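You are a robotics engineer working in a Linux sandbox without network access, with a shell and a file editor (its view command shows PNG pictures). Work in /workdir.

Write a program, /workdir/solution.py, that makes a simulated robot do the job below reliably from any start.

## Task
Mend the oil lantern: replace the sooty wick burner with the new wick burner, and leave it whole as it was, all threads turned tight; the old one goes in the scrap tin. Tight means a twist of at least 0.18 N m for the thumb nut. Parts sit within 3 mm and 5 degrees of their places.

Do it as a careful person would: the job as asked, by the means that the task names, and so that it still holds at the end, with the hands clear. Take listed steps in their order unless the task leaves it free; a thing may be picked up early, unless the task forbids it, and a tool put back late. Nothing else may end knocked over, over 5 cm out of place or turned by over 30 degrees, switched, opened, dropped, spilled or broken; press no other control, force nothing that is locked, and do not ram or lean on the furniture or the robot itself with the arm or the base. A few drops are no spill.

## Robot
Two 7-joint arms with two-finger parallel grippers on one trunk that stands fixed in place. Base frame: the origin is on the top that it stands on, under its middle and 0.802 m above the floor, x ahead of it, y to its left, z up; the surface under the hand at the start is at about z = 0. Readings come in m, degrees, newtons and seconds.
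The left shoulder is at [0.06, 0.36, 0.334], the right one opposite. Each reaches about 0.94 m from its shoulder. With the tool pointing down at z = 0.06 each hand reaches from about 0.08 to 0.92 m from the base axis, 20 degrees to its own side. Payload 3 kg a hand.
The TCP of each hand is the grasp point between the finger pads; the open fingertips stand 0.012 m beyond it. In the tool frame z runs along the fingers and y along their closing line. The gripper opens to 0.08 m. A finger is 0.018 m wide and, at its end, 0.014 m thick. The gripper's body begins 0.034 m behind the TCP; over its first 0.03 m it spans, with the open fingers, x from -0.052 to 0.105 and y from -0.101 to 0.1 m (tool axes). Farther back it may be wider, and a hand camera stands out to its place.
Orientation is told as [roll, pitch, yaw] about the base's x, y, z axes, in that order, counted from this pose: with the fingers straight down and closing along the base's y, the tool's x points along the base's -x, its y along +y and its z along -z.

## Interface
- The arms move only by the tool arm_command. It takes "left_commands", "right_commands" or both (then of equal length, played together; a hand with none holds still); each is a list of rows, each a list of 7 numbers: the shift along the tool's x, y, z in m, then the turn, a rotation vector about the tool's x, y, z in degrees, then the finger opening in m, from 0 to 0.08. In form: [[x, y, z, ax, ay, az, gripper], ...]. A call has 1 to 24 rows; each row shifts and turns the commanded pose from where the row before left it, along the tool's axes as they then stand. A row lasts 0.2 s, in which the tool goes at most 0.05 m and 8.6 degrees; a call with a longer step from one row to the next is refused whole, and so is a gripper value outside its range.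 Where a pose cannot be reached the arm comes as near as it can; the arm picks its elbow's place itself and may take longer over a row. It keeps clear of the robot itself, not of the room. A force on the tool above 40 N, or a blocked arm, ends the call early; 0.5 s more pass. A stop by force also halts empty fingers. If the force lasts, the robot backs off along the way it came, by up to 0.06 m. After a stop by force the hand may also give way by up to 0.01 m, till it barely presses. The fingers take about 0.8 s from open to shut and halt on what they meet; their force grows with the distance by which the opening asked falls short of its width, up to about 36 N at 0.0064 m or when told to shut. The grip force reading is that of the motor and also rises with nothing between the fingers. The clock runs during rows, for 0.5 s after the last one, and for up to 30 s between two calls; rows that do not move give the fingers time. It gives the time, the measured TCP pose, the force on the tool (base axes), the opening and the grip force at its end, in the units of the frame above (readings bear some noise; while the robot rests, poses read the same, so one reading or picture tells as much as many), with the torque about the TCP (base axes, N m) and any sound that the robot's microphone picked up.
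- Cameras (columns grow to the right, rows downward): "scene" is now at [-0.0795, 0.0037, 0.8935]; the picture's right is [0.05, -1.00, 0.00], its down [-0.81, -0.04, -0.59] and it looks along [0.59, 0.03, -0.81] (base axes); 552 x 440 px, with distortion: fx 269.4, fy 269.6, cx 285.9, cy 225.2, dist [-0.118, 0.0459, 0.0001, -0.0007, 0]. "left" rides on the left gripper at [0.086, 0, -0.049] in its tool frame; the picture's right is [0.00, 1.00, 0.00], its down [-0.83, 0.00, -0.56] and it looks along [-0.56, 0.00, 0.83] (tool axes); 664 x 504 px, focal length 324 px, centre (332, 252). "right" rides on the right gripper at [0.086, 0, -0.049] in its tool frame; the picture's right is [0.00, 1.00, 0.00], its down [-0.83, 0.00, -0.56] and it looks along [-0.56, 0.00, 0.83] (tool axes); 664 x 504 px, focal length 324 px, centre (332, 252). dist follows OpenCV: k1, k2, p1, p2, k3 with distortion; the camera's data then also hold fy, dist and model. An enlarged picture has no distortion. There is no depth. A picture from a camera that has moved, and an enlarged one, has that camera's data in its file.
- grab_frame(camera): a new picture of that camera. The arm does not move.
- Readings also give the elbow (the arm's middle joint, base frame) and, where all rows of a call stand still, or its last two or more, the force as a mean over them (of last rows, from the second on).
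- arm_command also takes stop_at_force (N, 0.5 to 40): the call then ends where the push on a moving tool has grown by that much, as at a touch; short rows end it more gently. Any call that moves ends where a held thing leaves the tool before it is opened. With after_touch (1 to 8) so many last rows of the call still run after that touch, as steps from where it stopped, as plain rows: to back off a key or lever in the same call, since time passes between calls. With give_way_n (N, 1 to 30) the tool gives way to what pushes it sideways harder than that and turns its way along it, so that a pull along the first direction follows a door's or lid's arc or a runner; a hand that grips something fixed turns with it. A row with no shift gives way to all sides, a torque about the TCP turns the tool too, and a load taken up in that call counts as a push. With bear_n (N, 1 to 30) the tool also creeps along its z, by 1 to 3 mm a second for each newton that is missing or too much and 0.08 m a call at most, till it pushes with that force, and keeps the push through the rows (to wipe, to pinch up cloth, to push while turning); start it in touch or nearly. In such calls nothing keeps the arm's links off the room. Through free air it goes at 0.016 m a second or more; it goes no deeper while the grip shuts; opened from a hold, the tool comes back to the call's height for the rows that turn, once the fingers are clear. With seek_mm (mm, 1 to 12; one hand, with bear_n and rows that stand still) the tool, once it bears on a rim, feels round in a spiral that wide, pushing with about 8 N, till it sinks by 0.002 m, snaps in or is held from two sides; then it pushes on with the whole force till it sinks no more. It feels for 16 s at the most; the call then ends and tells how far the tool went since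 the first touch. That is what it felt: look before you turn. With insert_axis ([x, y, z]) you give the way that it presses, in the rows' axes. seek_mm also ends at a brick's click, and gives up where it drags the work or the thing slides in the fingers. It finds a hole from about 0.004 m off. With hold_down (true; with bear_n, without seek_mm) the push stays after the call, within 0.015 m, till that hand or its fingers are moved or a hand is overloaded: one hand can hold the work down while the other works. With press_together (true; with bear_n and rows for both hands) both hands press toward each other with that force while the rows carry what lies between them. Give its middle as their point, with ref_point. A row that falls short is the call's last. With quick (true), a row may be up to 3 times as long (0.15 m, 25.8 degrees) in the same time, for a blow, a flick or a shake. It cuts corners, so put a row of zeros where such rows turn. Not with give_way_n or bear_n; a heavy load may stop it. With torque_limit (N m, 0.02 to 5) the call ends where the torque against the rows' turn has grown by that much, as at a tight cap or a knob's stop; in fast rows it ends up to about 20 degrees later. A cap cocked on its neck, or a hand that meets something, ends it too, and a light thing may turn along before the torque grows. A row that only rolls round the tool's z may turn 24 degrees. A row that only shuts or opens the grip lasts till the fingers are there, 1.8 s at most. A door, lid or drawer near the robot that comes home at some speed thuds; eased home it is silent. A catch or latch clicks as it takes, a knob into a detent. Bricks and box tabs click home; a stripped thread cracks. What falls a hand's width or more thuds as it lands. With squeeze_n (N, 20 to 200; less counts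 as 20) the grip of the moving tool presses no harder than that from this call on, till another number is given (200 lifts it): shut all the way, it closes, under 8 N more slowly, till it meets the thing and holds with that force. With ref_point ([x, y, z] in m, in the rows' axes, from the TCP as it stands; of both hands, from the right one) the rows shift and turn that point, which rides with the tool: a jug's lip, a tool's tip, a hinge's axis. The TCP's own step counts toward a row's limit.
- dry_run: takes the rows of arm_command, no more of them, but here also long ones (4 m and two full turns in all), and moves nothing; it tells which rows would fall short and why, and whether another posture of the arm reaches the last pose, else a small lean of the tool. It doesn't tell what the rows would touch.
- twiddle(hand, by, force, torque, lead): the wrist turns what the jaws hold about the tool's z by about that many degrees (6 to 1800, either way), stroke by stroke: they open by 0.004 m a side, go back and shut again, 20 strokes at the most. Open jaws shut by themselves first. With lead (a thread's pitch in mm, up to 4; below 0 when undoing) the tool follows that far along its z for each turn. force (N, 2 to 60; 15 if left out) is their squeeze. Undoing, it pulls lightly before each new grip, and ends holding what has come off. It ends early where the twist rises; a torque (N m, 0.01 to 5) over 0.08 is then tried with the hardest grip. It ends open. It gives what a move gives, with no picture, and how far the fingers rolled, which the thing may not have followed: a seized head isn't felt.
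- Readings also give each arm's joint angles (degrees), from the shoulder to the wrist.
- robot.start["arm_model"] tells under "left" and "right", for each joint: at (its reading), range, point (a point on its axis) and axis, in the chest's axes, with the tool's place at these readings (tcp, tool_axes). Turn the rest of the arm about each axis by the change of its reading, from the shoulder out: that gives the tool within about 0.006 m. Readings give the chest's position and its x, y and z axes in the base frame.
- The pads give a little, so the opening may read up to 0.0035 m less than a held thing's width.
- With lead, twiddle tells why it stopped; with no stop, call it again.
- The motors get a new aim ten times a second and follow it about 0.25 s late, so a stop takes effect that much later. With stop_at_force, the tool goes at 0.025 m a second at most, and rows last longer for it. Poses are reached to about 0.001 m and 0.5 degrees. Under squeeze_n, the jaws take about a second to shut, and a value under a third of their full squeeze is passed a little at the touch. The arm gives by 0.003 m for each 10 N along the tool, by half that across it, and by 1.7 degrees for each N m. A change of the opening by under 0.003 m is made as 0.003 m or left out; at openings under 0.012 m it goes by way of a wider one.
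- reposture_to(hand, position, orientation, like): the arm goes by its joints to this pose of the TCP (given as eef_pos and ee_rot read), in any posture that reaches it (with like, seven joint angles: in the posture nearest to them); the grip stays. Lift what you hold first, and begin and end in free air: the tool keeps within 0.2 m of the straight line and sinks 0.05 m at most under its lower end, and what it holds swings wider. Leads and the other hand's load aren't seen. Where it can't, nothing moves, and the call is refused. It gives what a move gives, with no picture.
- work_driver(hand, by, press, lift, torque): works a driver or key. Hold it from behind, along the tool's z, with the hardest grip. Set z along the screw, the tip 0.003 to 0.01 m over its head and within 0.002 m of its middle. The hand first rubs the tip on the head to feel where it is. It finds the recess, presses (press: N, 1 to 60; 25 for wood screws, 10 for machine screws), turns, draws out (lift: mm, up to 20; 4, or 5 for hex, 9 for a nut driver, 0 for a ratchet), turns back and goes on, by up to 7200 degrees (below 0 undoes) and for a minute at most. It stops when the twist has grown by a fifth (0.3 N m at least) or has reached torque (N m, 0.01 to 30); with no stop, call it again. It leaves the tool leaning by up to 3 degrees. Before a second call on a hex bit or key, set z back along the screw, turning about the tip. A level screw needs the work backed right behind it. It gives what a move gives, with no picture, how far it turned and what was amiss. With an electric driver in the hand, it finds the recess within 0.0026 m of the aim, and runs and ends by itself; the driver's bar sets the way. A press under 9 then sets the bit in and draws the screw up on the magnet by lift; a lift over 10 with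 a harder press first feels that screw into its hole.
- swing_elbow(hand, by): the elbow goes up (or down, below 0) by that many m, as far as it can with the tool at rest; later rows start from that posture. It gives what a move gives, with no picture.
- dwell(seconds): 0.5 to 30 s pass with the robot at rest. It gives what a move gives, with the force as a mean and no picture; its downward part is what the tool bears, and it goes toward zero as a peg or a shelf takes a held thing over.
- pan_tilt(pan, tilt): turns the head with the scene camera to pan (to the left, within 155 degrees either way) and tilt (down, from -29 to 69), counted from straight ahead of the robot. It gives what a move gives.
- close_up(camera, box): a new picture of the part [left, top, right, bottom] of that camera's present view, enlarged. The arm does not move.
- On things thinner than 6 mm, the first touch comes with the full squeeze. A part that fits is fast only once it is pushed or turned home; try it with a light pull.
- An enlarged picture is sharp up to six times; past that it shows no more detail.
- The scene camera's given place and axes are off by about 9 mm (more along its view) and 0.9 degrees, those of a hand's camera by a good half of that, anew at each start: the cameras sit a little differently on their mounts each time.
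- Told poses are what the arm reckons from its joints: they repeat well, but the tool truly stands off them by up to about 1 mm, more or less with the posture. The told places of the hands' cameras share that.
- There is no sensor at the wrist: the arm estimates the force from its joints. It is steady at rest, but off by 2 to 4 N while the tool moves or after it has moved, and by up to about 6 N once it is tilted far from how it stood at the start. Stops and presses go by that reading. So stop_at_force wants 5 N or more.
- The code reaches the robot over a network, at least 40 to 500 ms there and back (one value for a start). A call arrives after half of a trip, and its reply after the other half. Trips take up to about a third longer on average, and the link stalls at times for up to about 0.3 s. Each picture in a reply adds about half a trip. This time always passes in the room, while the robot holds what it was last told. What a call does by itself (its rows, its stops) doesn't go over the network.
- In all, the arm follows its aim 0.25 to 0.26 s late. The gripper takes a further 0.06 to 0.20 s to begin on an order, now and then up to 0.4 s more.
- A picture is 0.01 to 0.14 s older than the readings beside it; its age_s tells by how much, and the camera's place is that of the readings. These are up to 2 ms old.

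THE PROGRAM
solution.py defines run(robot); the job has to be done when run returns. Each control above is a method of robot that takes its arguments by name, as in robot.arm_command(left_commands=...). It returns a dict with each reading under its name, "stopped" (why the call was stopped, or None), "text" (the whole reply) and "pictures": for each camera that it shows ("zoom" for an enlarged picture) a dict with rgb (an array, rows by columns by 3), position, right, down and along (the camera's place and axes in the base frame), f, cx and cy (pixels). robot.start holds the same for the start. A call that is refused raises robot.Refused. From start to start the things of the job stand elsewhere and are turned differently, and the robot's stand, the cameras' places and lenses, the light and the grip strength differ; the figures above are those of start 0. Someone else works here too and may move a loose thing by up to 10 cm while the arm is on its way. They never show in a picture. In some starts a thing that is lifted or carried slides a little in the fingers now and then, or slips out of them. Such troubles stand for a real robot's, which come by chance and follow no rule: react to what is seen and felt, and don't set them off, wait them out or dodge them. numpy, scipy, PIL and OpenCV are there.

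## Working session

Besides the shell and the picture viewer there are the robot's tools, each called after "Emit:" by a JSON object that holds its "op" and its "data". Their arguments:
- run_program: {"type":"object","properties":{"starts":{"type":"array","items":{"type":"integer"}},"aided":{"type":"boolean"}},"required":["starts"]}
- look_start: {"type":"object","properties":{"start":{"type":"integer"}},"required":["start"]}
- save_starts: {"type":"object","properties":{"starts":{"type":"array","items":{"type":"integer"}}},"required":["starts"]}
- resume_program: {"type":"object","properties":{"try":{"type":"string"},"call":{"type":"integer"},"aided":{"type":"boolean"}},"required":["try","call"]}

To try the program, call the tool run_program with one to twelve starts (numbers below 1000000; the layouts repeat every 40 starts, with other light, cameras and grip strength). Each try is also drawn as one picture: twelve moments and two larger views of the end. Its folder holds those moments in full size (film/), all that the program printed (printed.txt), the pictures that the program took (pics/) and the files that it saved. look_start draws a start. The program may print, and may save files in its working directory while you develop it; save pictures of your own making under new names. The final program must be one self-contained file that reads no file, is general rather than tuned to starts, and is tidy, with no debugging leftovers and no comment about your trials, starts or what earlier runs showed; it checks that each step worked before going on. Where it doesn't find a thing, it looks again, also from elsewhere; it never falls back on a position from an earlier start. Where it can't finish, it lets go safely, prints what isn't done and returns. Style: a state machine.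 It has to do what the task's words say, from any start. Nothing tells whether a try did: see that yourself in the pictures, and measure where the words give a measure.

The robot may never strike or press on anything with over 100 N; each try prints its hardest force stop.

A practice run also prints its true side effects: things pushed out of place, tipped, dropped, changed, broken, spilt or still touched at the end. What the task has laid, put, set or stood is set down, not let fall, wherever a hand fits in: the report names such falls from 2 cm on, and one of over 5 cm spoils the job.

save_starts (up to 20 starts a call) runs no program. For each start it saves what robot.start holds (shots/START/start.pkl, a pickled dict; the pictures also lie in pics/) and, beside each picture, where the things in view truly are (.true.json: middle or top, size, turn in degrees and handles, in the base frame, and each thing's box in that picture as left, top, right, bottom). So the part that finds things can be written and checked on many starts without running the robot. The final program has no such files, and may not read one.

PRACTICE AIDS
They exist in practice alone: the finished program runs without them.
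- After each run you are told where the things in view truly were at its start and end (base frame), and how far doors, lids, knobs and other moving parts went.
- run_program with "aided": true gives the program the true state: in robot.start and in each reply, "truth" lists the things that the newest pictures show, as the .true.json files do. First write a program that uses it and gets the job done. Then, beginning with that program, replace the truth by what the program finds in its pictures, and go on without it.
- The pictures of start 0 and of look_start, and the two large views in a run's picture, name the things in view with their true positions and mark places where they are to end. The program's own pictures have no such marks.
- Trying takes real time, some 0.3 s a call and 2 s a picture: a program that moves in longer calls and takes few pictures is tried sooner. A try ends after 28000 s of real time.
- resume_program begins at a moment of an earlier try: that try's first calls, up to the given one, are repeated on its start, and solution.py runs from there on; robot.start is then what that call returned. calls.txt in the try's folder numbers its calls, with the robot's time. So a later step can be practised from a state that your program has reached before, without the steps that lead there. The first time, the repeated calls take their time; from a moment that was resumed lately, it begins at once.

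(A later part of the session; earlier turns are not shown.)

```bash
cd /workdir; ls; ls dev runs | head -100; wc -l dev/core.py; sed -n 1,420p dev/core.py
```

```text
__pycache__
cues.py
dev
e1.py
e2.py
e3.py
lib0.py
mont.py
pics
runs
shots
solution.py
start0
summ.py
sv.py
v
dev:
core.py
core_021.py
core_028.py
dims.py
dims2.py
dims3.py
dims4.py
ex.sh
hook.py
lg.sh
mk.sh
mounts.pkl
off.py
ov.py
res.py
st.py
st2.py
t1.py
t2.py
t3.py
t4.py
t5.py
t_survey.py
tz.py
util.py
vis0.py
x1.py
x2.py
x3.py

runs:
002_start1
004_start2
005_start2
006_start2
007_start2
008_start2
009_start2
010_start4
011_start4
012_start4
013_start4
014_start4
015_start8
016_start8
017_start16
017_start2
017_start25
017_start26
017_start35
017_start37
017_start4
017_start9
018_start1
019_start1
020_start1
021_start1
022_start1
022_start4
023_start1
023_start4
024_start1
024_start4
025_start4
026_start4
027_start0
027_start2
027_start3
027_start5
028_start1
028_start10
028_start11
028_start12
028_start6
028_start7
028_start8
028_start9
029_start1
030_start12
030_start6
1304 dev/core.py
"""Mend the oil lantern: take it apart, swap its wick burner, and put it together again.

The right arm does the work and its hand camera guides it: things are found by fitting the outlines
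of their known shapes to the pictures. Lengths are in metres and angles in degrees. A pose is a 4 x 4
matrix; that of a thing lies at the middle of its foot, that of the hand is upright while the fingers
point down, with x the way the camera looks and y along the closing line.
"""
from collections import Counter, namedtuple
from enum import Enum, auto
from typing import NamedTuple

import cv2
import numpy as np
from numpy.linalg import inv, norm
from scipy.ndimage import gaussian_filter1d
from scipy.spatial.transform import Rotation


class Setback(Exception):
    """A step did not work, so the task in hand has to be taken up afresh."""


# ---------------------------------------------------------------------------------------- geometry

def rigid(shift=(0, 0, 0), turn=(0, 0, 0)):
    pose = np.eye(4)
    pose[:3, :3] = Rotation.from_rotvec(turn, degrees=True).as_matrix()
    pose[:3, 3] = shift
    return pose


def stance(position, yaw=0.0, pitch=0.0, roll=0.0):
    pose = rigid(position)
    pose[:3, :3] = Rotation.from_euler("xyz", (roll, pitch, yaw), degrees=True).as_matrix()
    return pose


def angles(pose):
    """Yaw, pitch and roll, with the yaw counted along the wrist's range of travel."""
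    roll, pitch, yaw = Rotation.from_matrix(pose[:3, :3]).as_euler("xyz", degrees=True)
    return np.array([(yaw + 125) % 360 - 125, pitch, roll])


def coordinates(pose):
    return np.r_[pose[:3, 3], angles(pose)]


def yaw_of(pose):
    return angles(pose)[0]


def tilt_of(pose):
    return np.degrees(np.arccos(np.clip(pose[2, 2], -1, 1)))


def heading_of(vector):
    return np.degrees(np.arctan2(vector[1], vector[0]))


def raised(pose, height):
    return rigid((0, 0, height)) @ pose


def carry(pose, points):
    return np.asarray(points) @ pose[:3, :3].T + pose[:3, 3]


def unit(angle):
    return np.stack([np.cos(np.radians(angle)), np.sin(np.radians(angle))], -1)


def ticks(reach, step):
    return np.arange(-round(reach / step), round(reach / step) + 1) * step


def lattice(xs, ys, zs=(0.0,)):
    return np.stack(np.meshgrid(xs, ys, zs), -1).reshape(-1, 3)


# ------------------------------------------------------------------------------------------ shapes
# A shape is a list of convex parts. A part's cue names what sets it off from its surroundings
# ("-" for the lack of it, None for a part that only hides others); a flat mark is not solid.
# Of an arc, only the stretch of outline counts that faces up (1) or down (-1) the shape's axis.

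Part = namedtuple("Part", "points cue solid arc", defaults=(True, 0))


def lathe(cue, *profile, x=0.0, arc=0):
    ring = unit(np.arange(0, 360, 7.5))
    points = [np.c_[ring * radius + (x, 0), np.full(len(ring), z)] for radius, z in profile]
    return Part(np.vstack(points), cue, len(profile) > 1, arc)


def block(cue, half_x, half_y, low, high, rounding=0.0):
    corners = lattice((rounding - half_x, half_x - rounding), (rounding - half_y, half_y - rounding), (low, high))
    if rounding:
        corners = np.vstack([corners + (*rounding * way, 0) for way in unit(np.arange(0, 360, 30))])
    return Part(corners, cue)


def placed(shape, pose, seen=True):
    parts = [part._replace(points=carry(pose, part.points)) for part in shape]
    return parts if seen else [Part(part.points, None) for part in parts]


def points_of(shape, pose):
    return carry(pose, np.vstack([part.points for part in shape]))


def lowest(shape, pose):
    return points_of(shape, pose)[:, 2].min()


LEVEL = 0.01  # top of the work board
DECK, RING_TOP, POST_TOP, PLATE_TOP, STUD_TOP = 0.04, 0.0483, 0.1412, 0.1452, 0.156
POST_X, BASE_RADIUS, KNOB_RADIUS = 0.052, 0.0677, 0.0195
THREAD_LENGTH, THREAD_PITCH = 0.006, 0.001
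TIN_FLOOR, TIN_RIM = 0.004, 0.03
TIN_HALF, BOARD_HALF = np.array([0.065, 0.05]), np.array([0.185, 0.45])

BOARD = [block("grey", *BOARD_HALF, -0.001, 0.0)]
TIN = [block("red", *TIN_HALF, 0.0, TIN_RIM, rounding=0.01)]
FRAME = [lathe("green", (BASE_RADIUS, 0.028), (0.058, DECK)), lathe("-light", (0.0283, RING_TOP))]
FRAME += [lathe("green", (0.00495, DECK), (0.00495, POST_TOP), x=x) for x in (-POST_X, POST_X)]
SOCKET = [lathe("light", (0.0151, 0.0503)), lathe("-light", (0.0112, 0.0503))]


def stud(foot, x):
    return lathe("-green", (0.00295, foot), (0.00295, STUD_TOP - 0.001), (0.002, STUD_TOP), x=x)


def burner(body, wick):
    return [lathe(body, (0.0104, 0.0), (0.0104, 0.01)),
            lathe(body, (0.0159, 0.0101), (0.0159, 0.0257), (0.005, 0.0336)),
            lathe(wick, (0.0042, 0.0336), (0.0042, 0.0455))]


class Kind(NamedTuple):
    shape: list
    radius: float
    height: float
    grip: float  # height of the TCP over the foot
    width: float  # opening of the fingers while they hold it
    gap: float  # opening of the fingers to take it
    lead_in: float  # how far it drops from the brink of its seat
    sure: float  # least quality of a fit that counts as seeing it
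    squeeze: float = 200


NUT = Kind([lathe("gold", (0.0055, 0.0), (0.0055, 0.004)), lathe("gold", (0.0125, 0.004), (0.0125, 0.0152)),
            lathe("light", (0.0125, 0.0152), arc=-1), lathe("-light", (0.00325, 0.0152)), lathe("-light", (0.00325, 0.0))],
           radius=0.013, height=0.015, grip=0.017, width=0.0245, gap=0.036, lead_in=0.004, sure=0.4)
HOOD = Kind([block("green", 0.06585, 0.02885, 0.0, 0.004),
             lathe(None, (0.016, 0.0041), (KNOB_RADIUS, 0.028), (KNOB_RADIUS, 0.033), (0.008, 0.038))],
            radius=0.072, height=0.039, grip=0.0275, width=0.037, gap=0.052, lead_in=0.015, sure=0.45)
CHIMNEY = Kind([lathe("glass", (0.0275, 0.0), arc=-1), lathe("-glass", (0.0245, 0.0), arc=1),
                lathe("-glass", (0.0275, 0.1), arc=-1), lathe("glass", (0.0275, 0.1), arc=1),
                lathe(None, (0.0275, 0.0), (0.0275, 0.1))._replace(solid=False)],
               radius=0.028, height=0.1, grip=0.091, width=0.055, gap=0.08, lead_in=0.009, sure=0.22, squeeze=20)
NEW_BURNER = Kind(burner("gold", "-gold"),
                  radius=0.016, height=0.046, grip=0.0235, width=0.0305, gap=0.048, lead_in=0.01, sure=0.35)
OLD_BURNER = NEW_BURNER._replace(shape=burner("soot", "soot"), sure=0.25)


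def resting(kind, place, tilt, heading):
    """The pose of a thing that rests on this place, with its top leaning toward the heading."""
    pose = stance((0, 0, 0), heading, tilt) @ rigid((0, 0, -kind.height / 2), (0, 0, 90))
    return rigid(place) @ raised(pose, -lowest(kind.shape, pose))


# ------------------------------------------------------------------------------------------ vision

LENS = (-0.086, 0, 0.049)  # in the hand's frame
CUES = {
    "gold": lambda r, g, b, v: np.clip(np.minimum(1.5 * g - 0.5 * r - b, r - b) / v / 0.3, 0, 1),
    "green": lambda r, g, b, v: np.clip((g - np.maximum(r, b)) / v / 0.12, 0, 1),
    "red": lambda r, g, b, v: np.clip((r - 2 * g + b) / v / 0.4, 0, 1),
    "grey": lambda r, g, b, v: np.clip(1.4 - (v - 0.08 - np.minimum(np.minimum(r, g), b)) / v / 0.25, 0, 1),
    "glass": lambda r, g, b, v: np.clip((2 * g - r - b) / v / 0.07, -0.3, 3),
    "soot": lambda r, g, b, v: np.clip((0.75 - v) / 0.3, 0, 1) * np.clip(1.5 - abs(2 * g - r - b) / v / 0.15, 0, 1),
    "light": lambda r, g, b, v: np.log(v) / 0.5,
}


def sample(image, pixels):
    pixels = pixels.astype(np.float32)
    return cv2.remap(image, pixels[..., 0], pixels[..., 1], cv2.INTER_LINEAR, borderMode=cv2.BORDER_REPLICATE)


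def grey_of(picture):
    """The colour that the camera gives to the grey board."""
    colours = picture["rgb"][:2 * len(picture["rgb"]) // 3].reshape(-1, 3).astype(float)
    top = colours.max(1)
    plain = (top - colours.min(1) < 0.2 * top) & (top > np.median(top)) & (top < 252)
    return np.median(colours[plain] if plain.any() else colours, 0)


class Hull:
    """The outline of a convex part in a picture."""

    def __init__(self, pixels):
        self.order = cv2.convexHull(pixels.astype(np.float32), returnPoints=False).ravel()
        self.corners = pixels[self.order]
        sides = np.roll(self.corners, -1, 0) - self.corners
        self.lengths = norm(sides, axis=1) + 1e-9
        self.normals = sides[:, ::-1] * (1, -1) / self.lengths[:, None]

    def covers(self, pixels):
        return (pixels @ self.normals.T - (self.corners * self.normals).sum(1)).max(1) < 2

    def spread(self, points):
        """Points of the part, evenly spread along this outline, with their normals in the picture."""
        ends = np.cumsum(self.lengths)
        count = int(np.clip(ends[-1] / 4, 12, 150))
        along = (np.arange(count) + 0.5) * ends[-1] / count
        side = np.searchsorted(ends, along)
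        share = ((ends[side] - along) / self.lengths[side])[:, None]
        corners = points[self.order]
        return share * corners[side] + (1 - share) * np.roll(corners, -1, 0)[side], self.normals[side]


class View:
    """A picture with its camera. Screens are the outlines of things close in front of the lens."""

    def __init__(self, picture, hand, mount, grey):
        self.hand = hand
        self.told = rigid(carry(hand, LENS))
        axes = np.column_stack([picture[name] for name in ("right", "down", "along")])
        self.told[:3, :3] = Rotation.from_matrix(axes).as_matrix()
        self.camera = self.told @ mount
        self.focal = picture["f"]
        self.centre = np.array([picture["cx"], picture["cy"]]) - 0.5
        self.rgb = (picture["rgb"] / grey).astype(np.float32)
        self.size = np.array(self.rgb.shape[1::-1])
        self.screens = []
        self.cues = {}

    def local(self, points):
        return (points - self.camera[:3, 3]) @ self.camera[:3, :3]

    def pixels(self, points):
        local = self.local(points)
        return self.centre + self.focal * local[..., :2] / np.maximum(local[..., 2:], 0.01)

    def screen(self, points):
        self.screens.append(Hull(self.pixels(points)))

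    def shows(self, pixels):
        shown = ((pixels > 3) & (pixels < self.size - 4)).all(1)
        for hull in self.screens:
            shown &= ~hull.covers(pixels)
        return shown

    def cue(self, name, blur=0.7):
        if (name, blur) not in self.cues:
            if name.startswith("-"):
                image = -self.cue(name[1:], blur)
            elif blur > 0.7:
                image = cv2.GaussianBlur(self.cue(name), (0, 0), blur)
            else:
                r, g, b = cv2.split(cv2.GaussianBlur(self.rgb, (0, 0), blur))
                image = CUES[name](r, g, b, np.maximum(np.maximum(r, g), b) + 0.08)
            self.cues[name, blur] = image
        return self.cues[name, blur]

    def outline(self, shape, pose):
        """Yields the cue, points and picture normals of each stretch of outline that should show."""
        hulls = [Hull(self.pixels(carry(pose, part.points))) for part in shape]
        eye_height = (inv(pose) @ self.camera)[2, 3]
        for part, hull in zip(shape, hulls):
            if part.cue is None:
                continue
            points, normals = hull.spread(part.points)
            pixels = self.pixels(carry(pose, points))
            shown = self.shows(pixels)
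            if part.arc:
                way = self.pixels(carry(pose, points + (0, 0, 0.001 * part.arc))) - pixels
                shown &= (way * normals).sum(1) > 0.35 * norm(way, axis=1)
            for other, other_hull in zip(shape, hulls):
                if other.solid and other is not part:
                    heights, z = other.points[:, 2], points[:, 2]
                    in_front = np.where(eye_height > z, heights.max() - z, z - heights.min()) > 1e-4
                    shown &= ~(other_hull.covers(pixels) & (in_front | (other.cue == part.cue)))
            if shown.any():
                yield part.cue, points[shown], normals[shown]

    def edges(self, cue, pixels, normals, span):
        """How far along each normal the best edge with that cue lies, and whether there is one."""
        steps = ticks(span + 3, 0.5)
        lines = pixels[:, None] + steps[:, None] * normals[:, None]
        level = sample(self.cue(cue), lines)
        if cue.endswith("glass"):
            slope = -gaussian_filter1d(level, 3, axis=1, order=1)
        else:
            slope = norm(gaussian_filter1d(sample(self.rgb, lines), 1.4, axis=1, order=1), axis=2)
        before, here, after, offsets = slope[:, 4:-6], slope[:, 5:-5], slope[:, 6:-4], steps[5:-5]
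        fall = level[:, :-10] - level[:, 10:]
        is_edge = (here >= before) & (here > after) & (fall > 0.25)
        score = is_edge * np.minimum(fall, 0.8) * np.sqrt(abs(here)) / (1 + (offsets / span) ** 2)
        best = np.arange(len(pixels)), score.argmax(1)
        bend = np.minimum(before[best] - 2 * here[best] + after[best], -1e-9)
        return offsets[best[1]] + 0.25 * np.clip((before[best] - after[best]) / bend, -1, 1), score[best] > 0

    def contrast(self, shape, pose, shifts, blur):
        """How well the shape stands out from the picture at each of these shifts of its pose, 0 to 1."""
        total, count = np.zeros(len(shifts)), 10
        for cue, points, normals in self.outline(shape, pose):
            pixels = self.pixels(carry(pose, points[::2]) + shifts[:, None])
            image, step = self.cue(cue, blur), 1.5 * blur * normals[::2]
            total += np.clip(2 * (sample(image, pixels - step) - sample(image, pixels + step)), 0, 1).sum(1)
            count += len(step)
        return total / count


# Slack is how far a fit may shift and turn a pose along and about its own axes.
STANDING = (0.02, 0.02, 0, 0, 0, 0)
TURNING = (0.02, 0.02, 0, 0, 0, 10)
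RISING = (0.02, 0.02, 0.02, 0, 0, 0)
FREE = (0.02, 0.02, 0.02, 15, 15, 15)
FIXED = (0, 0, 0, 0, 0, 0)

Sighting = namedtuple("Sighting", "pose quality")


def fit(views, shape, pose, slack, spans=(8, 5, 3, 2), mount_slack=FIXED):
    """Fits the shape's outline to the edges in the views; the quality is the share of it that meets one.

    With mount_slack, the place of the camera on the hand is fitted too and the views are put right.
    """
    scale = np.r_[slack, mount_slack] * np.tile(np.repeat((1, np.pi / 180), 3), 2)
    gone = np.zeros(12)
    for span in spans:
        slopes, misses, count = [np.zeros((0, 12))], [np.zeros(0)], 10
        for view in views:
            for cue, points, normals in view.outline(shape, pose):
                world = carry(pose, points)
                offsets, seen = view.edges(cue, view.pixels(world), normals, span)
                local = view.local(world)
                depth = local[:, 2:]
                pull = view.focal / depth * np.c_[normals, -(normals * local[:, :2] / depth).sum(1)]
                own = pull @ view.camera[:3, :3].T @ pose[:3, :3]
                slopes.append(np.c_[own, np.cross(points, own), -pull, -np.cross(local, pull)][seen] * scale)
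                misses.append(offsets[seen])
                count += len(points)
        slopes, misses = np.vstack(slopes), np.concatenate(misses)
        step = np.zeros(12)
        for width in (span, span / 2, span / 4, span / 4):
            weighted = slopes.T / (1 + ((misses - slopes @ step) / width) ** 2) ** 2 / span
            step = np.linalg.solve(weighted @ slopes + np.eye(12), weighted @ misses - gone)
        gone += step
        change = step * scale
        pose = pose @ rigid(change[:3], np.degrees(change[3:6]))
        for view in views:
            view.camera = view.camera @ rigid(change[6:9], np.degrees(change[9:]))
    return Sighting(pose, np.sum(abs(misses - slopes @ step) < 1.2) / count)


def locate(views, shape, guesses, shifts, slack, blur=3, tries=4, avoid=()):
    """Tries every guess at every shift, except at the places to avoid, and fits from the likeliest."""
    ranked = []
    for guess in guesses:
        scores = sum(view.contrast(shape, guess, shifts, blur) for view in views)
        for place in avoid:
            scores[norm(points_of(shape, guess).mean(0) + shifts - place, axis=1) < 0.022] = 0
        ranked.append((scores.max(), rigid(shifts[scores.argmax()]) @ guess))
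    ranked.sort(key=lambda entry: -entry[0])
    spans = (4 * blur, 2 * blur, 4, 3, 2)
    return max((fit(views, shape, pose, slack, spans) for _, pose in ranked[:tries]), key=lambda seen: seen.quality)


def search(views, shape, places, yaws=None, blur=3):
    """Seeks an upright shape within 0.05 m of any of these places."""
    guesses = [stance(place, yaw) for place in places for yaw in ((0,) if yaws is None else yaws)]
    offsets = ticks(0.05, blur / 700)
    return locate(views, shape, guesses, lattice(offsets, offsets), STANDING if yaws is None else TURNING, blur)


# --------------------------------------------------------------------------------------------- arm

TOOL_AXES = np.array([-1, 1, -1])
FULLY_OPEN = 0.08


class Hand:
    """Moves one hand, and keeps count of the pose that it was last told to take (its aim)."""

    def __init__(self, robot, side):
        self.robot, self.side, self.reply = robot, side, robot.start
        self.aim = self.pose
        self.gap = FULLY_OPEN
        self.rows = []

    def reading(self, name):
        return np.array(self.reply[f"{self.side}_{name}"])

    @property
    def pose(self):
        return stance(self.reading("eef_pos"), *self.reading("ee_rot")[::-1])

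    @property
    def width(self):
        return float(self.reading("width"))

    def row(self, shift=(0, 0, 0), turn=(0, 0, 0)):
        shift, turn = np.round(shift, 4), np.round(turn, 2)
        self.rows.append([*map(float, shift * TOOL_AXES), *map(float, turn * TOOL_AXES), self.gap])
        self.aim = self.aim @ rigid(shift, turn)

    def row_to(self, pose):
        step = inv(self.aim) @ pose
        self.row(step[:3, 3], Rotation.from_matrix(step[:3, :3]).as_rotvec(degrees=True))

    def send(self, **options):
        """Plays the rows that were lined up; tells whether the call was stopped."""
        rows, self.rows = self.rows, []
        self.reply = self.robot.arm_command(**{f"{self.side}_commands": rows}, **options)
        stopped = self.reply["stopped"]
        if stopped and "row's line" in stopped:
            self.aim[2, 3] = self.pose[2, 3]
        elif stopped:
```

```bash
cd /workdir; sed -n 420,860p dev/core.py
```

```text
        elif stopped:
            self.aim = self.pose
        return bool(stopped)

    def move(self, target, pace=0.04, **options):
        """Goes straight to the target, easing in and out; tells whether it was stopped on the way.

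        Half of what the hand misses its aim by is made good in the next move.
        """
        for _ in range(5):
            start = coordinates(self.aim)
            way = coordinates(target) - start
            count = max(norm(way[:3]) / pace, norm(way[3:]) / 7.5)
            part = 1 / max(np.ceil(count / 19), 1)
            shares = np.r_[1, 2, np.full(int(count * part), 3), 2, 1] if count > 0.5 else np.ones(1)
            for share in np.cumsum(shares) / shares.sum():
                point = start + share * part * way
                self.row_to(stance(point[:3], *point[3:]))
            self.row()
            if self.send(**options):
                return True
            miss = coordinates(self.pose) - coordinates(self.aim)
            arrived = norm(miss[:3]) < 0.002 and norm(miss[3:]) < 1.5
            point = coordinates(self.aim) + (0.5 if arrived else 1) * miss
            self.aim = stance(point[:3], *point[3:])
            if arrived and part == 1:
                return False
        raise Setback("the hand does not get to where it should")

    def press(self, depth, force):
        """Feels its way straight down; tells whether it met anything."""
        count = int(np.clip(depth / 0.0015, 1, 22))
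        for _ in range(count):
            self.row_to(raised(self.aim, -depth / count))
        self.row()
        return self.send(stop_at_force=force)

    def grip(self, gap, **options):
        self.gap = gap
        self.row()
        self.row()
        self.send(**options)
        return self.width

    def roll(self, angle, step=22.5):
        count = int(np.ceil(abs(angle) / step - 1e-6))
        for _ in range(count):
            self.row(turn=(0, 0, angle / count))
        self.row()


def hand_points(gap):
    """Points on the outside of the hand and the wrist, in the hand's frame."""
    finger = ((0, -0.012), (0.018, -0.012), (0.032, 0.008), (0.048, 0.024))
    fingers = [(x, side * (gap / 2 + y), z) for x in (-0.009, 0.009) for side in (-1, 1) for y, z in finger]
    body = lattice((-0.032, 0, 0.032), ticks(0.104, 0.013), (0.034, 0.08))
    spine = [(x, y, z) for x, z in ((-0.105, 0.056), (-0.09, 0.047), (-0.07, 0.036), (-0.05, 0.034), (0.052, 0.05))
             for y in (-0.022, 0, 0.022)]
    wrist = [(*0.06 * way, z) for way in unit(np.arange(0, 360, 20)) for z in (0.11, 0.15, 0.19, 0.23, 0.27)]
    return np.vstack([fingers, body, spine, wrist])


def finger_faces(gap):
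    """The sides of the two fingers that face the camera, in the hand's frame."""
    face = np.array([(0, -0.012), (0.014, -0.012), (0.07, 0.04), (0.03, 0.04), (0, 0.012)]) + (gap / 2, 0)
    return [np.c_[np.full(len(face), -0.009), face * (side, 1)] for side in (-1, 1)]


# ------------------------------------------------------------------------------------------- bench

REACH = 0.79  # from the shoulder, with the fingers straight down
STROKE = 90  # of the wrist on a nut
PITCHES = np.arange(-33, 58, 3)  # at which the hand stays clear of the board ...
LOWEST_GRIP = 0.017  # ... with the TCP this far above it


def best_pitch(grasp):
    """The pitch of the hand at which a thing held like this is best set down, and what is then amiss.

    Upright is best, on its side comes next, and upside down is the worst that is stable.
    """
    tilts = np.array([tilt_of(stance((0, 0, 0), pitch=pitch) @ grasp) for pitch in PITCHES])
    amiss = np.min([2 * abs(tilts - stable) + 0.45 * stable for stable in (0, 90, 180)], 0) + 0.05 * abs(PITCHES)
    return PITCHES[amiss.argmin()], amiss.min()


class Thing:
    """A part of the lantern, with its seat there."""

    def __init__(self, name, kind, seat, fitted=True):
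        self.name, self.kind, self.seat, self.fitted = name, kind, rigid(seat), fitted
        self.pose = None  # where it was last seen off its seat
        self.spot = None  # where it is to be parked
        self.rise = 0.0  # how far a nut has come up its stud
        self.astray = False  # it may lie anywhere and any way up


class Bench:
    """What is known of the things on the work board, and of the room that they leave the hand."""

    def __init__(self, shoulder):
        self.shoulder = shoulder
        self.board = self.lantern = self.tin = None
        self.clutter = np.zeros((0, 2))
        self.nuts = [Thing(f"{which} thumb nut", NUT, (x, 0, PLATE_TOP))
                     for which, x in (("first", -POST_X), ("second", POST_X))]
        self.hood = Thing("hood", HOOD, (0, 0, POST_TOP))
        self.chimney = Thing("chimney", CHIMNEY, (0, 0, DECK))
        self.old = Thing("sooty burner", OLD_BURNER, (0, 0, DECK))
        self.new = Thing("new burner", NEW_BURNER, (0, 0, DECK), fitted=False)
        self.things = [*self.nuts, self.hood, self.chimney, self.old, self.new]

    def all_over(self, margin=0.0):
        return carry(self.board, lattice(np.arange(-0.15 - margin, 0.2 + margin, 0.1), ticks(0.4 + margin, 0.1)))

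    def seat_of(self, thing):
        return self.lantern @ raised(thing.seat, thing.rise)

    def pose_of(self, thing):
        return self.seat_of(thing) if thing.fitted else thing.pose

    def lantern_shape(self):
        shape = FRAME + ([] if self.old.fitted or self.new.fitted else SOCKET)
        for nut in self.nuts:
            if not nut.fitted:
                shape.append(stud(PLATE_TOP if self.hood.fitted else POST_TOP, nut.seat[0, 3]))
        for thing in self.things:
            if thing.fitted:
                shape += placed(thing.kind.shape, raised(thing.seat, thing.rise), thing not in (self.old, self.chimney))
        return shape

    def lantern_top(self):
        return LEVEL + (POST_TOP + HOOD.height if self.hood.fitted else STUD_TOP)

    def ways_to_lie(self, thing, places, tilts):
        """Poses in which a fallen thing may have come to rest: at these places, or on the lantern."""
        ledges = carry(self.lantern, lattice((-0.04, 0.04), (0,), (DECK + 0.004, PLATE_TOP)))
        return [resting(thing.kind, place, tilt, heading) for place in (*places, *ledges) for tilt in tilts
                for heading in np.arange(0, 360, 15 if thing.kind.height > 0.05 or thing is self.hood else 30)
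                if tilt % 180 or not heading or (thing is self.hood and heading < 180)]

    def is_seated(self, thing):
        off = inv(self.lantern @ thing.seat) @ thing.pose
        square = abs(off[1, 0]) < 0.1 or thing is not self.hood
        return square and tilt_of(off) < 8 and norm(off[:2, 3]) < 0.003 and off[2, 3] < 0.003 + THREAD_LENGTH * (thing.kind is NUT)

    def is_in_tin(self, thing):
        middle = carry(inv(self.tin) @ thing.pose, (0, 0, thing.kind.height / 2))
        return (abs(middle[:2]) < TIN_HALF - 0.01).all()

    def stands_free(self, thing):
        """Whether the thing stands upright on the board where the hand can take it from straight above."""
        foot = thing.pose[:3, 3]
        hand = stance(foot + (0, 0, thing.kind.grip), self.pick_yaw(thing))
        return tilt_of(thing.pose) < 12 and abs(foot[2] - LEVEL) < 0.003 and self.clearance(hand, thing) > 0.004

    def obstacles(self, but):
        """Upright cylinders, as x, y, top and radius, round everything but one thing."""
        rim = [(x, y) for x in ticks(TIN_HALF[0], 0.013) for y in (-TIN_HALF[1], TIN_HALF[1])]
        rim += [(x, y) for x in (-TIN_HALF[0], TIN_HALF[0]) for y in ticks(TIN_HALF[1], 0.0125)]
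        found = [(self.tin, (x, y, TIN_RIM), 0.007) for x, y in rim]
        found += [(self.lantern, (0, 0, DECK), BASE_RADIUS), (self.lantern, (0, 0, RING_TOP), 0.032)]
        found += [(self.lantern, (x, 0, STUD_TOP), 0.006) for x in (-POST_X, POST_X)]
        for thing in self.things:
            if thing is not but:
                pose, kind = self.pose_of(thing), thing.kind
                found.append((pose, (0, 0, kind.height), KNOB_RADIUS if thing is self.hood else kind.radius))
                if thing is self.hood:
                    found += [(pose, (x, y, 0.004), 0.017) for x in ticks(0.052, 0.026) for y in (-0.015, 0.015)]
        return np.array([(*carry(pose, top), radius) for pose, top, radius in found])

    def clearance(self, pose, thing, obstacles=None):
        """The room that the open hand has at this pose, within the arm's reach.

        Whatever stands between the board and the robot counts as a steep slope.
        """
        obstacles = self.obstacles(thing) if obstacles is None else obstacles
        points = carry(pose, hand_points(thing.kind.gap))
        aside = norm(points[:, None, :2] - obstacles[:, :2], axis=2) - obstacles[:, 3]
        above = points[:, None, 2] - obstacles[:, 2]
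        local = carry(inv(self.board), points)
        return min(np.maximum(aside, 10 * above).min(),
                   np.maximum((abs(local[:, :2]) - BOARD_HALF).max(1), 10 * local[:, 2]).min(),
                   (local[:, 0] + BOARD_HALF[0] + 0.03 + 0.4 * local[:, 2]).min(),
                   REACH + 0.01 - norm(carry(pose, (0, 0, 0.21))[:2] - self.shoulder))

    def bearing(self, place):
        return heading_of(place[:2] - self.shoulder)

    def within_wrist(self, place, yaws, sweep=0):
        """Those of these yaws, and of their opposites, that the wrist can take at this place."""
        low, high = max(self.bearing(place) - 105, -115) + sweep, min(self.bearing(place) + 195, 225) - sweep
        return [yaw for yaw in np.add.outer(yaws, (-360, -180, 0, 180, 360)).ravel() if low <= yaw <= high]

    def best_yaw(self, foot, thing, yaws=None, sweep=0):
        """The yaw that suits the wrist and leaves the upright hand most room."""
        bearing, place, obstacles = self.bearing(foot), np.add(foot, (0, 0, thing.kind.grip)), self.obstacles(thing)
        return max(self.within_wrist(foot, bearing + ticks(80, 10) if yaws is None else yaws, sweep),
                   key=lambda yaw: min(self.clearance(stance(place, yaw), thing, obstacles), 0.025) - 2e-5 * abs(yaw - bearing))

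    def pick_yaw(self, thing):
        return self.best_yaw(thing.pose[:3, 3], thing, [yaw_of(thing.pose) + 90] if thing is self.hood else None)

    def seat_yaw(self, thing):
        """The yaw at which the hand gets at a thing on the lantern, past the posts and the knob."""
        turns = (90,) if thing is self.hood else (0,) if thing.kind is NUT else (-35, 35)
        return self.best_yaw(self.seat_of(thing)[:3, 3], thing, yaw_of(self.lantern) + np.array(turns),
                             sweep=STROKE / 2 * (thing.kind is NUT))

    def leaning(self, place, yaw):
        """A pose of the hand, with the fingers leaning outward where it cannot get there upright."""
        away = place[:2] - self.shoulder
        lean = np.clip((norm(away) - REACH) * 250, 0, 30)
        return rigid(place, lean * np.r_[away[1], -away[0], 0] / norm(away)) @ stance((0, 0, 0), yaw)

    def way_to_take(self, thing):
        """The pose of the hand round a thing however it lies, if there is room for one.

        The closing line is level, and square to the thing's axis if that can be. The more of its fall
        can be undone with that grip, the better.
        """
        pose, kind, obstacles = thing.pose, thing.kind, self.obstacles(thing)
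        place = carry(pose, (0, 0, kind.grip))
        place[2] = max(place[2], lowest(kind.shape, pose) + LOWEST_GRIP)
        ways = []
        for yaw in self.within_wrist(place, heading_of(pose[:3, 2]) + np.arange(0, 180, 10)):
            askew = abs(unit(yaw + 90) @ pose[:2, 2])
            if thing is self.hood:
                askew += abs(unit(yaw + 90) @ pose[:2, 1])
            if askew < (1.01 if kind is NUT else 0.4):
                for pitch in (-33, -15, 0, 15, 30, 45):
                    hand = stance(place, yaw, pitch)
                    room = min(self.clearance(hand @ rigid((0, 0, back)), thing, obstacles) for back in (0, 0.025, 0.05))
                    amiss = abs(pitch) if thing is self.old else best_pitch(inv(hand) @ pose)[1] + 0.1 * abs(pitch)
                    ways.append((amiss + 100 * askew + 0.02 * abs(yaw - self.bearing(place)) + 3e4 * max(0.005 - room, 0), room, hand))
        _, room, hand = min(ways, key=lambda way: way[0], default=(0, -1, None))
        if room < -0.004:
            raise Setback(f"there is no room to take the {thing.name}")
        return hand

    def open_cells(self, thing):
        """Places on the board, and how much room to spare this thing and the hand round it would have there."""
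        cells = carry(self.board, lattice(np.arange(0.09 - BOARD_HALF[0], BOARD_HALF[0] - 0.05, 0.01), ticks(0.4, 0.01)))
        xy, own = cells[:, :2], thing.kind
        taken = [(self.lantern[:2, 3], BASE_RADIUS, STUD_TOP), (self.tin[:2, 3], norm(TIN_HALF), TIN_RIM)]
        for other in self.things:
            place = other.spot if other.fitted else other.pose[:3, 3]
            if other is not thing and place is not None:
                taken.append((place[:2], other.kind.radius, other.kind.height))
        room = np.minimum(REACH - 0.02 - norm(xy - self.shoulder, axis=1),
                          (BOARD_HALF - abs(carry(inv(self.board), cells)[:, :2])).min(1) - own.radius - 0.025)
        for place, radius, height in taken:
            apart = max(radius + own.radius + 0.04, (0.12 + radius) * (height > 0.05), (0.12 + own.radius) * (own.height > 0.05))
            room = np.minimum(room, norm(xy - place, axis=1) - apart)
        if len(self.clutter):
            room = np.minimum(room, norm(xy[:, None] - self.clutter, axis=2).min(1) - own.radius - 0.03)
        return cells, room

    def free_spot(self, thing):
        cells, room = self.open_cells(thing)
        return cells[np.argmax(np.minimum(room, 0.005) - 0.02 * norm(cells - self.lantern[:3, 3], axis=1))]

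    def turning_place(self, thing):
        """A spot and a yaw with room for the hand to lean both ways, the long way away from the robot."""
        cells, room = self.open_cells(thing)
        obstacles, ways = self.obstacles(thing), []
        for index in np.argsort(-room)[:600:10]:
            for turn in (0, -30, -60, -90):
                place, yaw = cells[index] + (0, 0, thing.kind.grip), self.bearing(cells[index]) + turn
                spare = min(self.clearance(stance(place, yaw, pitch), thing, obstacles) for pitch in PITCHES[[0, -1]])
                ways.append((min(spare, 0.02) + 0.3 * min(room[index], 0.04) + 5e-5 * turn, cells[index], yaw))
        return max(ways, key=lambda way: way[0])[1:]


# --------------------------------------------------------------------------------------------- job

class State(Enum):
    SURVEY = auto()
    CALIBRATE = auto()
    TAKE_STOCK = auto()
    NEXT_TASK = auto()
    UNSCREW = auto()
    TAKE_OFF = auto()
    PICK_UP = auto()
    PARK = auto()
    SCRAP = auto()
    FIT = auto()
    SCREW_DOWN = auto()
    TIGHTEN = auto()
    INSPECT = auto()
    FIND_LANTERN = auto()
    HUNT = auto()
    RETRIEVE = auto()
    STAND_UP = auto()
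    GIVE_UP = auto()
    DONE = auto()


Task = namedtuple("Task", "thing goal")

SURVEY_PLACES = [(0.47, -0.33, 0.42), (0.47, -0.15, 0.42), (0.47, 0.03, 0.42)]
IDLE_PLACE = (0.42, 0.47, 0.42)  # of the left hand
PECKS = [(*0.00045 * np.sqrt(k) * unit(137.5 * k), 0) for k in range(14)]
TIGHT = 0.2  # N m
MAX_VISITS = 10  # to one state, for one task


class Job:
    """The state machine. Each state is the method of that name, and gives the state to go on with."""

    def __init__(self, robot):
        self.robot = robot
        self.hand = Hand(robot, "right")
        self.bench = bench = Bench(np.add(robot.start["chest position"], robot.start["arm_model"]["right"]["point"][0])[:2])
        self.mount, self.grey = np.eye(4), np.full(3, 180.0)
        self.overview, self.offsets, self.false_leads = [], [], []
        self.held, self.grasp = None, None
        self.lantern_lost = False
        self.visits = Counter()
        self.tasks = [Task(thing, State.PARK) for thing in (*bench.nuts, bench.hood, bench.chimney)]
        self.tasks += [Task(bench.old, State.SCRAP)]
        self.tasks += [Task(thing, State.FIT) for thing in (bench.new, bench.chimney, bench.hood, *bench.nuts)]

    def run(self):
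        state = State.SURVEY
        while state is not State.DONE:
            self.visits[state] += 1
            if self.visits[state] > MAX_VISITS and state is not State.NEXT_TASK:
                state = State.GIVE_UP
            try:
                state = getattr(self, state.name.lower())()
            except (Setback, self.robot.Refused) as trouble:
                print(f"{state.name}: {trouble}")
                self.hand.rows, self.hand.aim = [], self.hand.pose
                if state is State.GIVE_UP:
                    return
                state = State.SURVEY if self.bench.tin is None else State.NEXT_TASK

    def task_done(self):
        self.tasks.pop(0)
        self.visits.clear()
        self.false_leads = []
        return State.NEXT_TASK

    # ---- looking

    def look(self):
        """Takes a picture. The camera's told place is rid of its steady offset from the arm's readings."""
        picture = self.robot.grab_frame(camera="right")["pictures"]["right"]
        self.offsets.append(picture["position"] - carry(self.hand.pose, LENS))
        hand = rigid(self.offsets[-1] - np.median(self.offsets, 0)) @ self.hand.pose
        view = View(picture, hand, self.mount, self.grey)
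        for face in finger_faces(self.hand.width):
            view.screen(carry(hand, face))
        return view

    def look_at(self, place, yaw):
        """Takes a picture of a place from a little way off, at this yaw."""
        self.travel(self.bench.leaning(np.r_[place[:2] - 0.06 * unit(yaw), self.travel_height()], yaw))
        return self.look()

    def look_around(self, place, turn=0):
        return [self.look_at(place, self.bench.bearing(place) + turn + side) for side in (-70, 40, 150)]

    def look_over_table(self):
        views = []
        for place in sorted(SURVEY_PLACES, key=lambda place: norm(place - self.hand.aim[:3, 3])):
            self.travel(stance(place))
            views.append(self.look())
        return views

    def see_lantern(self, view):
        """Brings the lantern's pose up to date; tells how far it was off."""
        shape, before = self.bench.lantern_shape(), self.bench.lantern
        seen = fit([view], shape, before, TURNING, spans=(4, 3, 2))
        if seen.quality < 0.6:
            guesses = [before @ stance((0, 0, 0), turn) for turn in ticks(20, 4)]
            other = locate([view], shape, guesses, lattice(ticks(0.02, 0.002), ticks(0.02, 0.002)), TURNING, blur=2)
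            seen = max(seen, other, key=lambda sighting: sighting.quality)
        if seen.quality < 0.36:
            self.lantern_lost = True
            raise Setback("the lantern is not where it was")
        self.bench.lantern = seen.pose
        return norm((seen.pose - before)[:2, 3])

    def see_held(self, view):
        """Measures how the held thing sits in the fingers, then screens it off in the view."""
        thing, hand = self.held, view.hand
        shifts = lattice(ticks(0.006, 0.001), (0,), ticks(0.009, 0.001)) @ hand[:3, :3].T
        slack = np.array((0.001, 0.005, 0.005, 3, 1, 3) if thing.kind is HOOD else (0.005, 0.001, 0.005, 0.3, 2, 0))
        seen = locate([view], thing.kind.shape, [hand @ self.grasp], shifts, slack * (1, 1, 1, 0, 0, 1), blur=2)
        guesses = [hand @ stance((0, 0, 0), pitch=pitch) @ self.grasp for pitch in ticks(12, 3)]
        swung = locate([view], thing.kind.shape, guesses, shifts, slack, blur=2)
        if swung.quality > seen.quality + 0.08:
            seen = swung
        if seen.quality < max(thing.kind.sure, 0.3):
            thing.astray = True
            raise Setback(f"cannot make out the {thing.name} in the fingers")
        self.grasp = inv(hand) @ seen.pose
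        for part in thing.kind.shape:
            view.screen(carry(seen.pose, part.points))

    def see_standing(self, thing, view):
        """Brings the pose of a loose, upright thing up to date; tells how far it was off."""
        before = thing.pose
        seen = search([view], thing.kind.shape, [before[:3, 3]], yaw_of(before) + ticks(20, 10) if thing.kind is HOOD else None)
        if seen.quality < thing.kind.sure:
            thing.astray = True
            raise Setback(f"the {thing.name} does not stand where it should")
        thing.pose = seen.pose
        return norm((seen.pose - before)[:2, 3])

    def see_seated(self, thing, views):
        """Measures a thing on its seat; gives its pose."""
        seen = fit(views, thing.kind.shape, self.bench.seat_of(thing), RISING, (10, 6, 3, 2))
        if seen.quality < 0.75 * thing.kind.sure:
            thing.pose, thing.fitted, thing.astray = self.bench.seat_of(thing), False, True
            raise Setback(f"cannot make out the {thing.name} on its seat")
        if thing.kind is NUT:
            thing.rise = seen.pose[2, 3] - (self.bench.lantern @ thing.seat)[2, 3]
        return seen.pose

    def see_fallen(self, thing, views, places, tilts):
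        """Seeks a thing any way up, at these places and on the lantern, but not where its like are known to be."""
        cue = thing.kind.shape[0].cue
        shape = [part._replace(cue=part.cue or cue) for part in thing.kind.shape]
        avoid = [points_of(other.kind.shape, self.bench.pose_of(other)).mean(0) for other in self.bench.things
                 if other is not thing and other.kind.shape[0].cue == cue]
        offsets = ticks(0.05, 0.004)
        return locate(views, shape, self.bench.ways_to_lie(thing, places, tilts), lattice(offsets, offsets), FREE,
                      tries=16, avoid=avoid + self.false_leads)

    # ---- moving

    def travel_height(self):
        return self.bench.lantern_top() + 0.025 + (norm(self.grasp[:3, 3]) if self.held else 0.012)

    def go(self, target, pace=0.04, **options):
        stopped = self.hand.move(target, min(pace, 0.02) if self.held else pace, **options)
        self.check_grip()
        if stopped:
```

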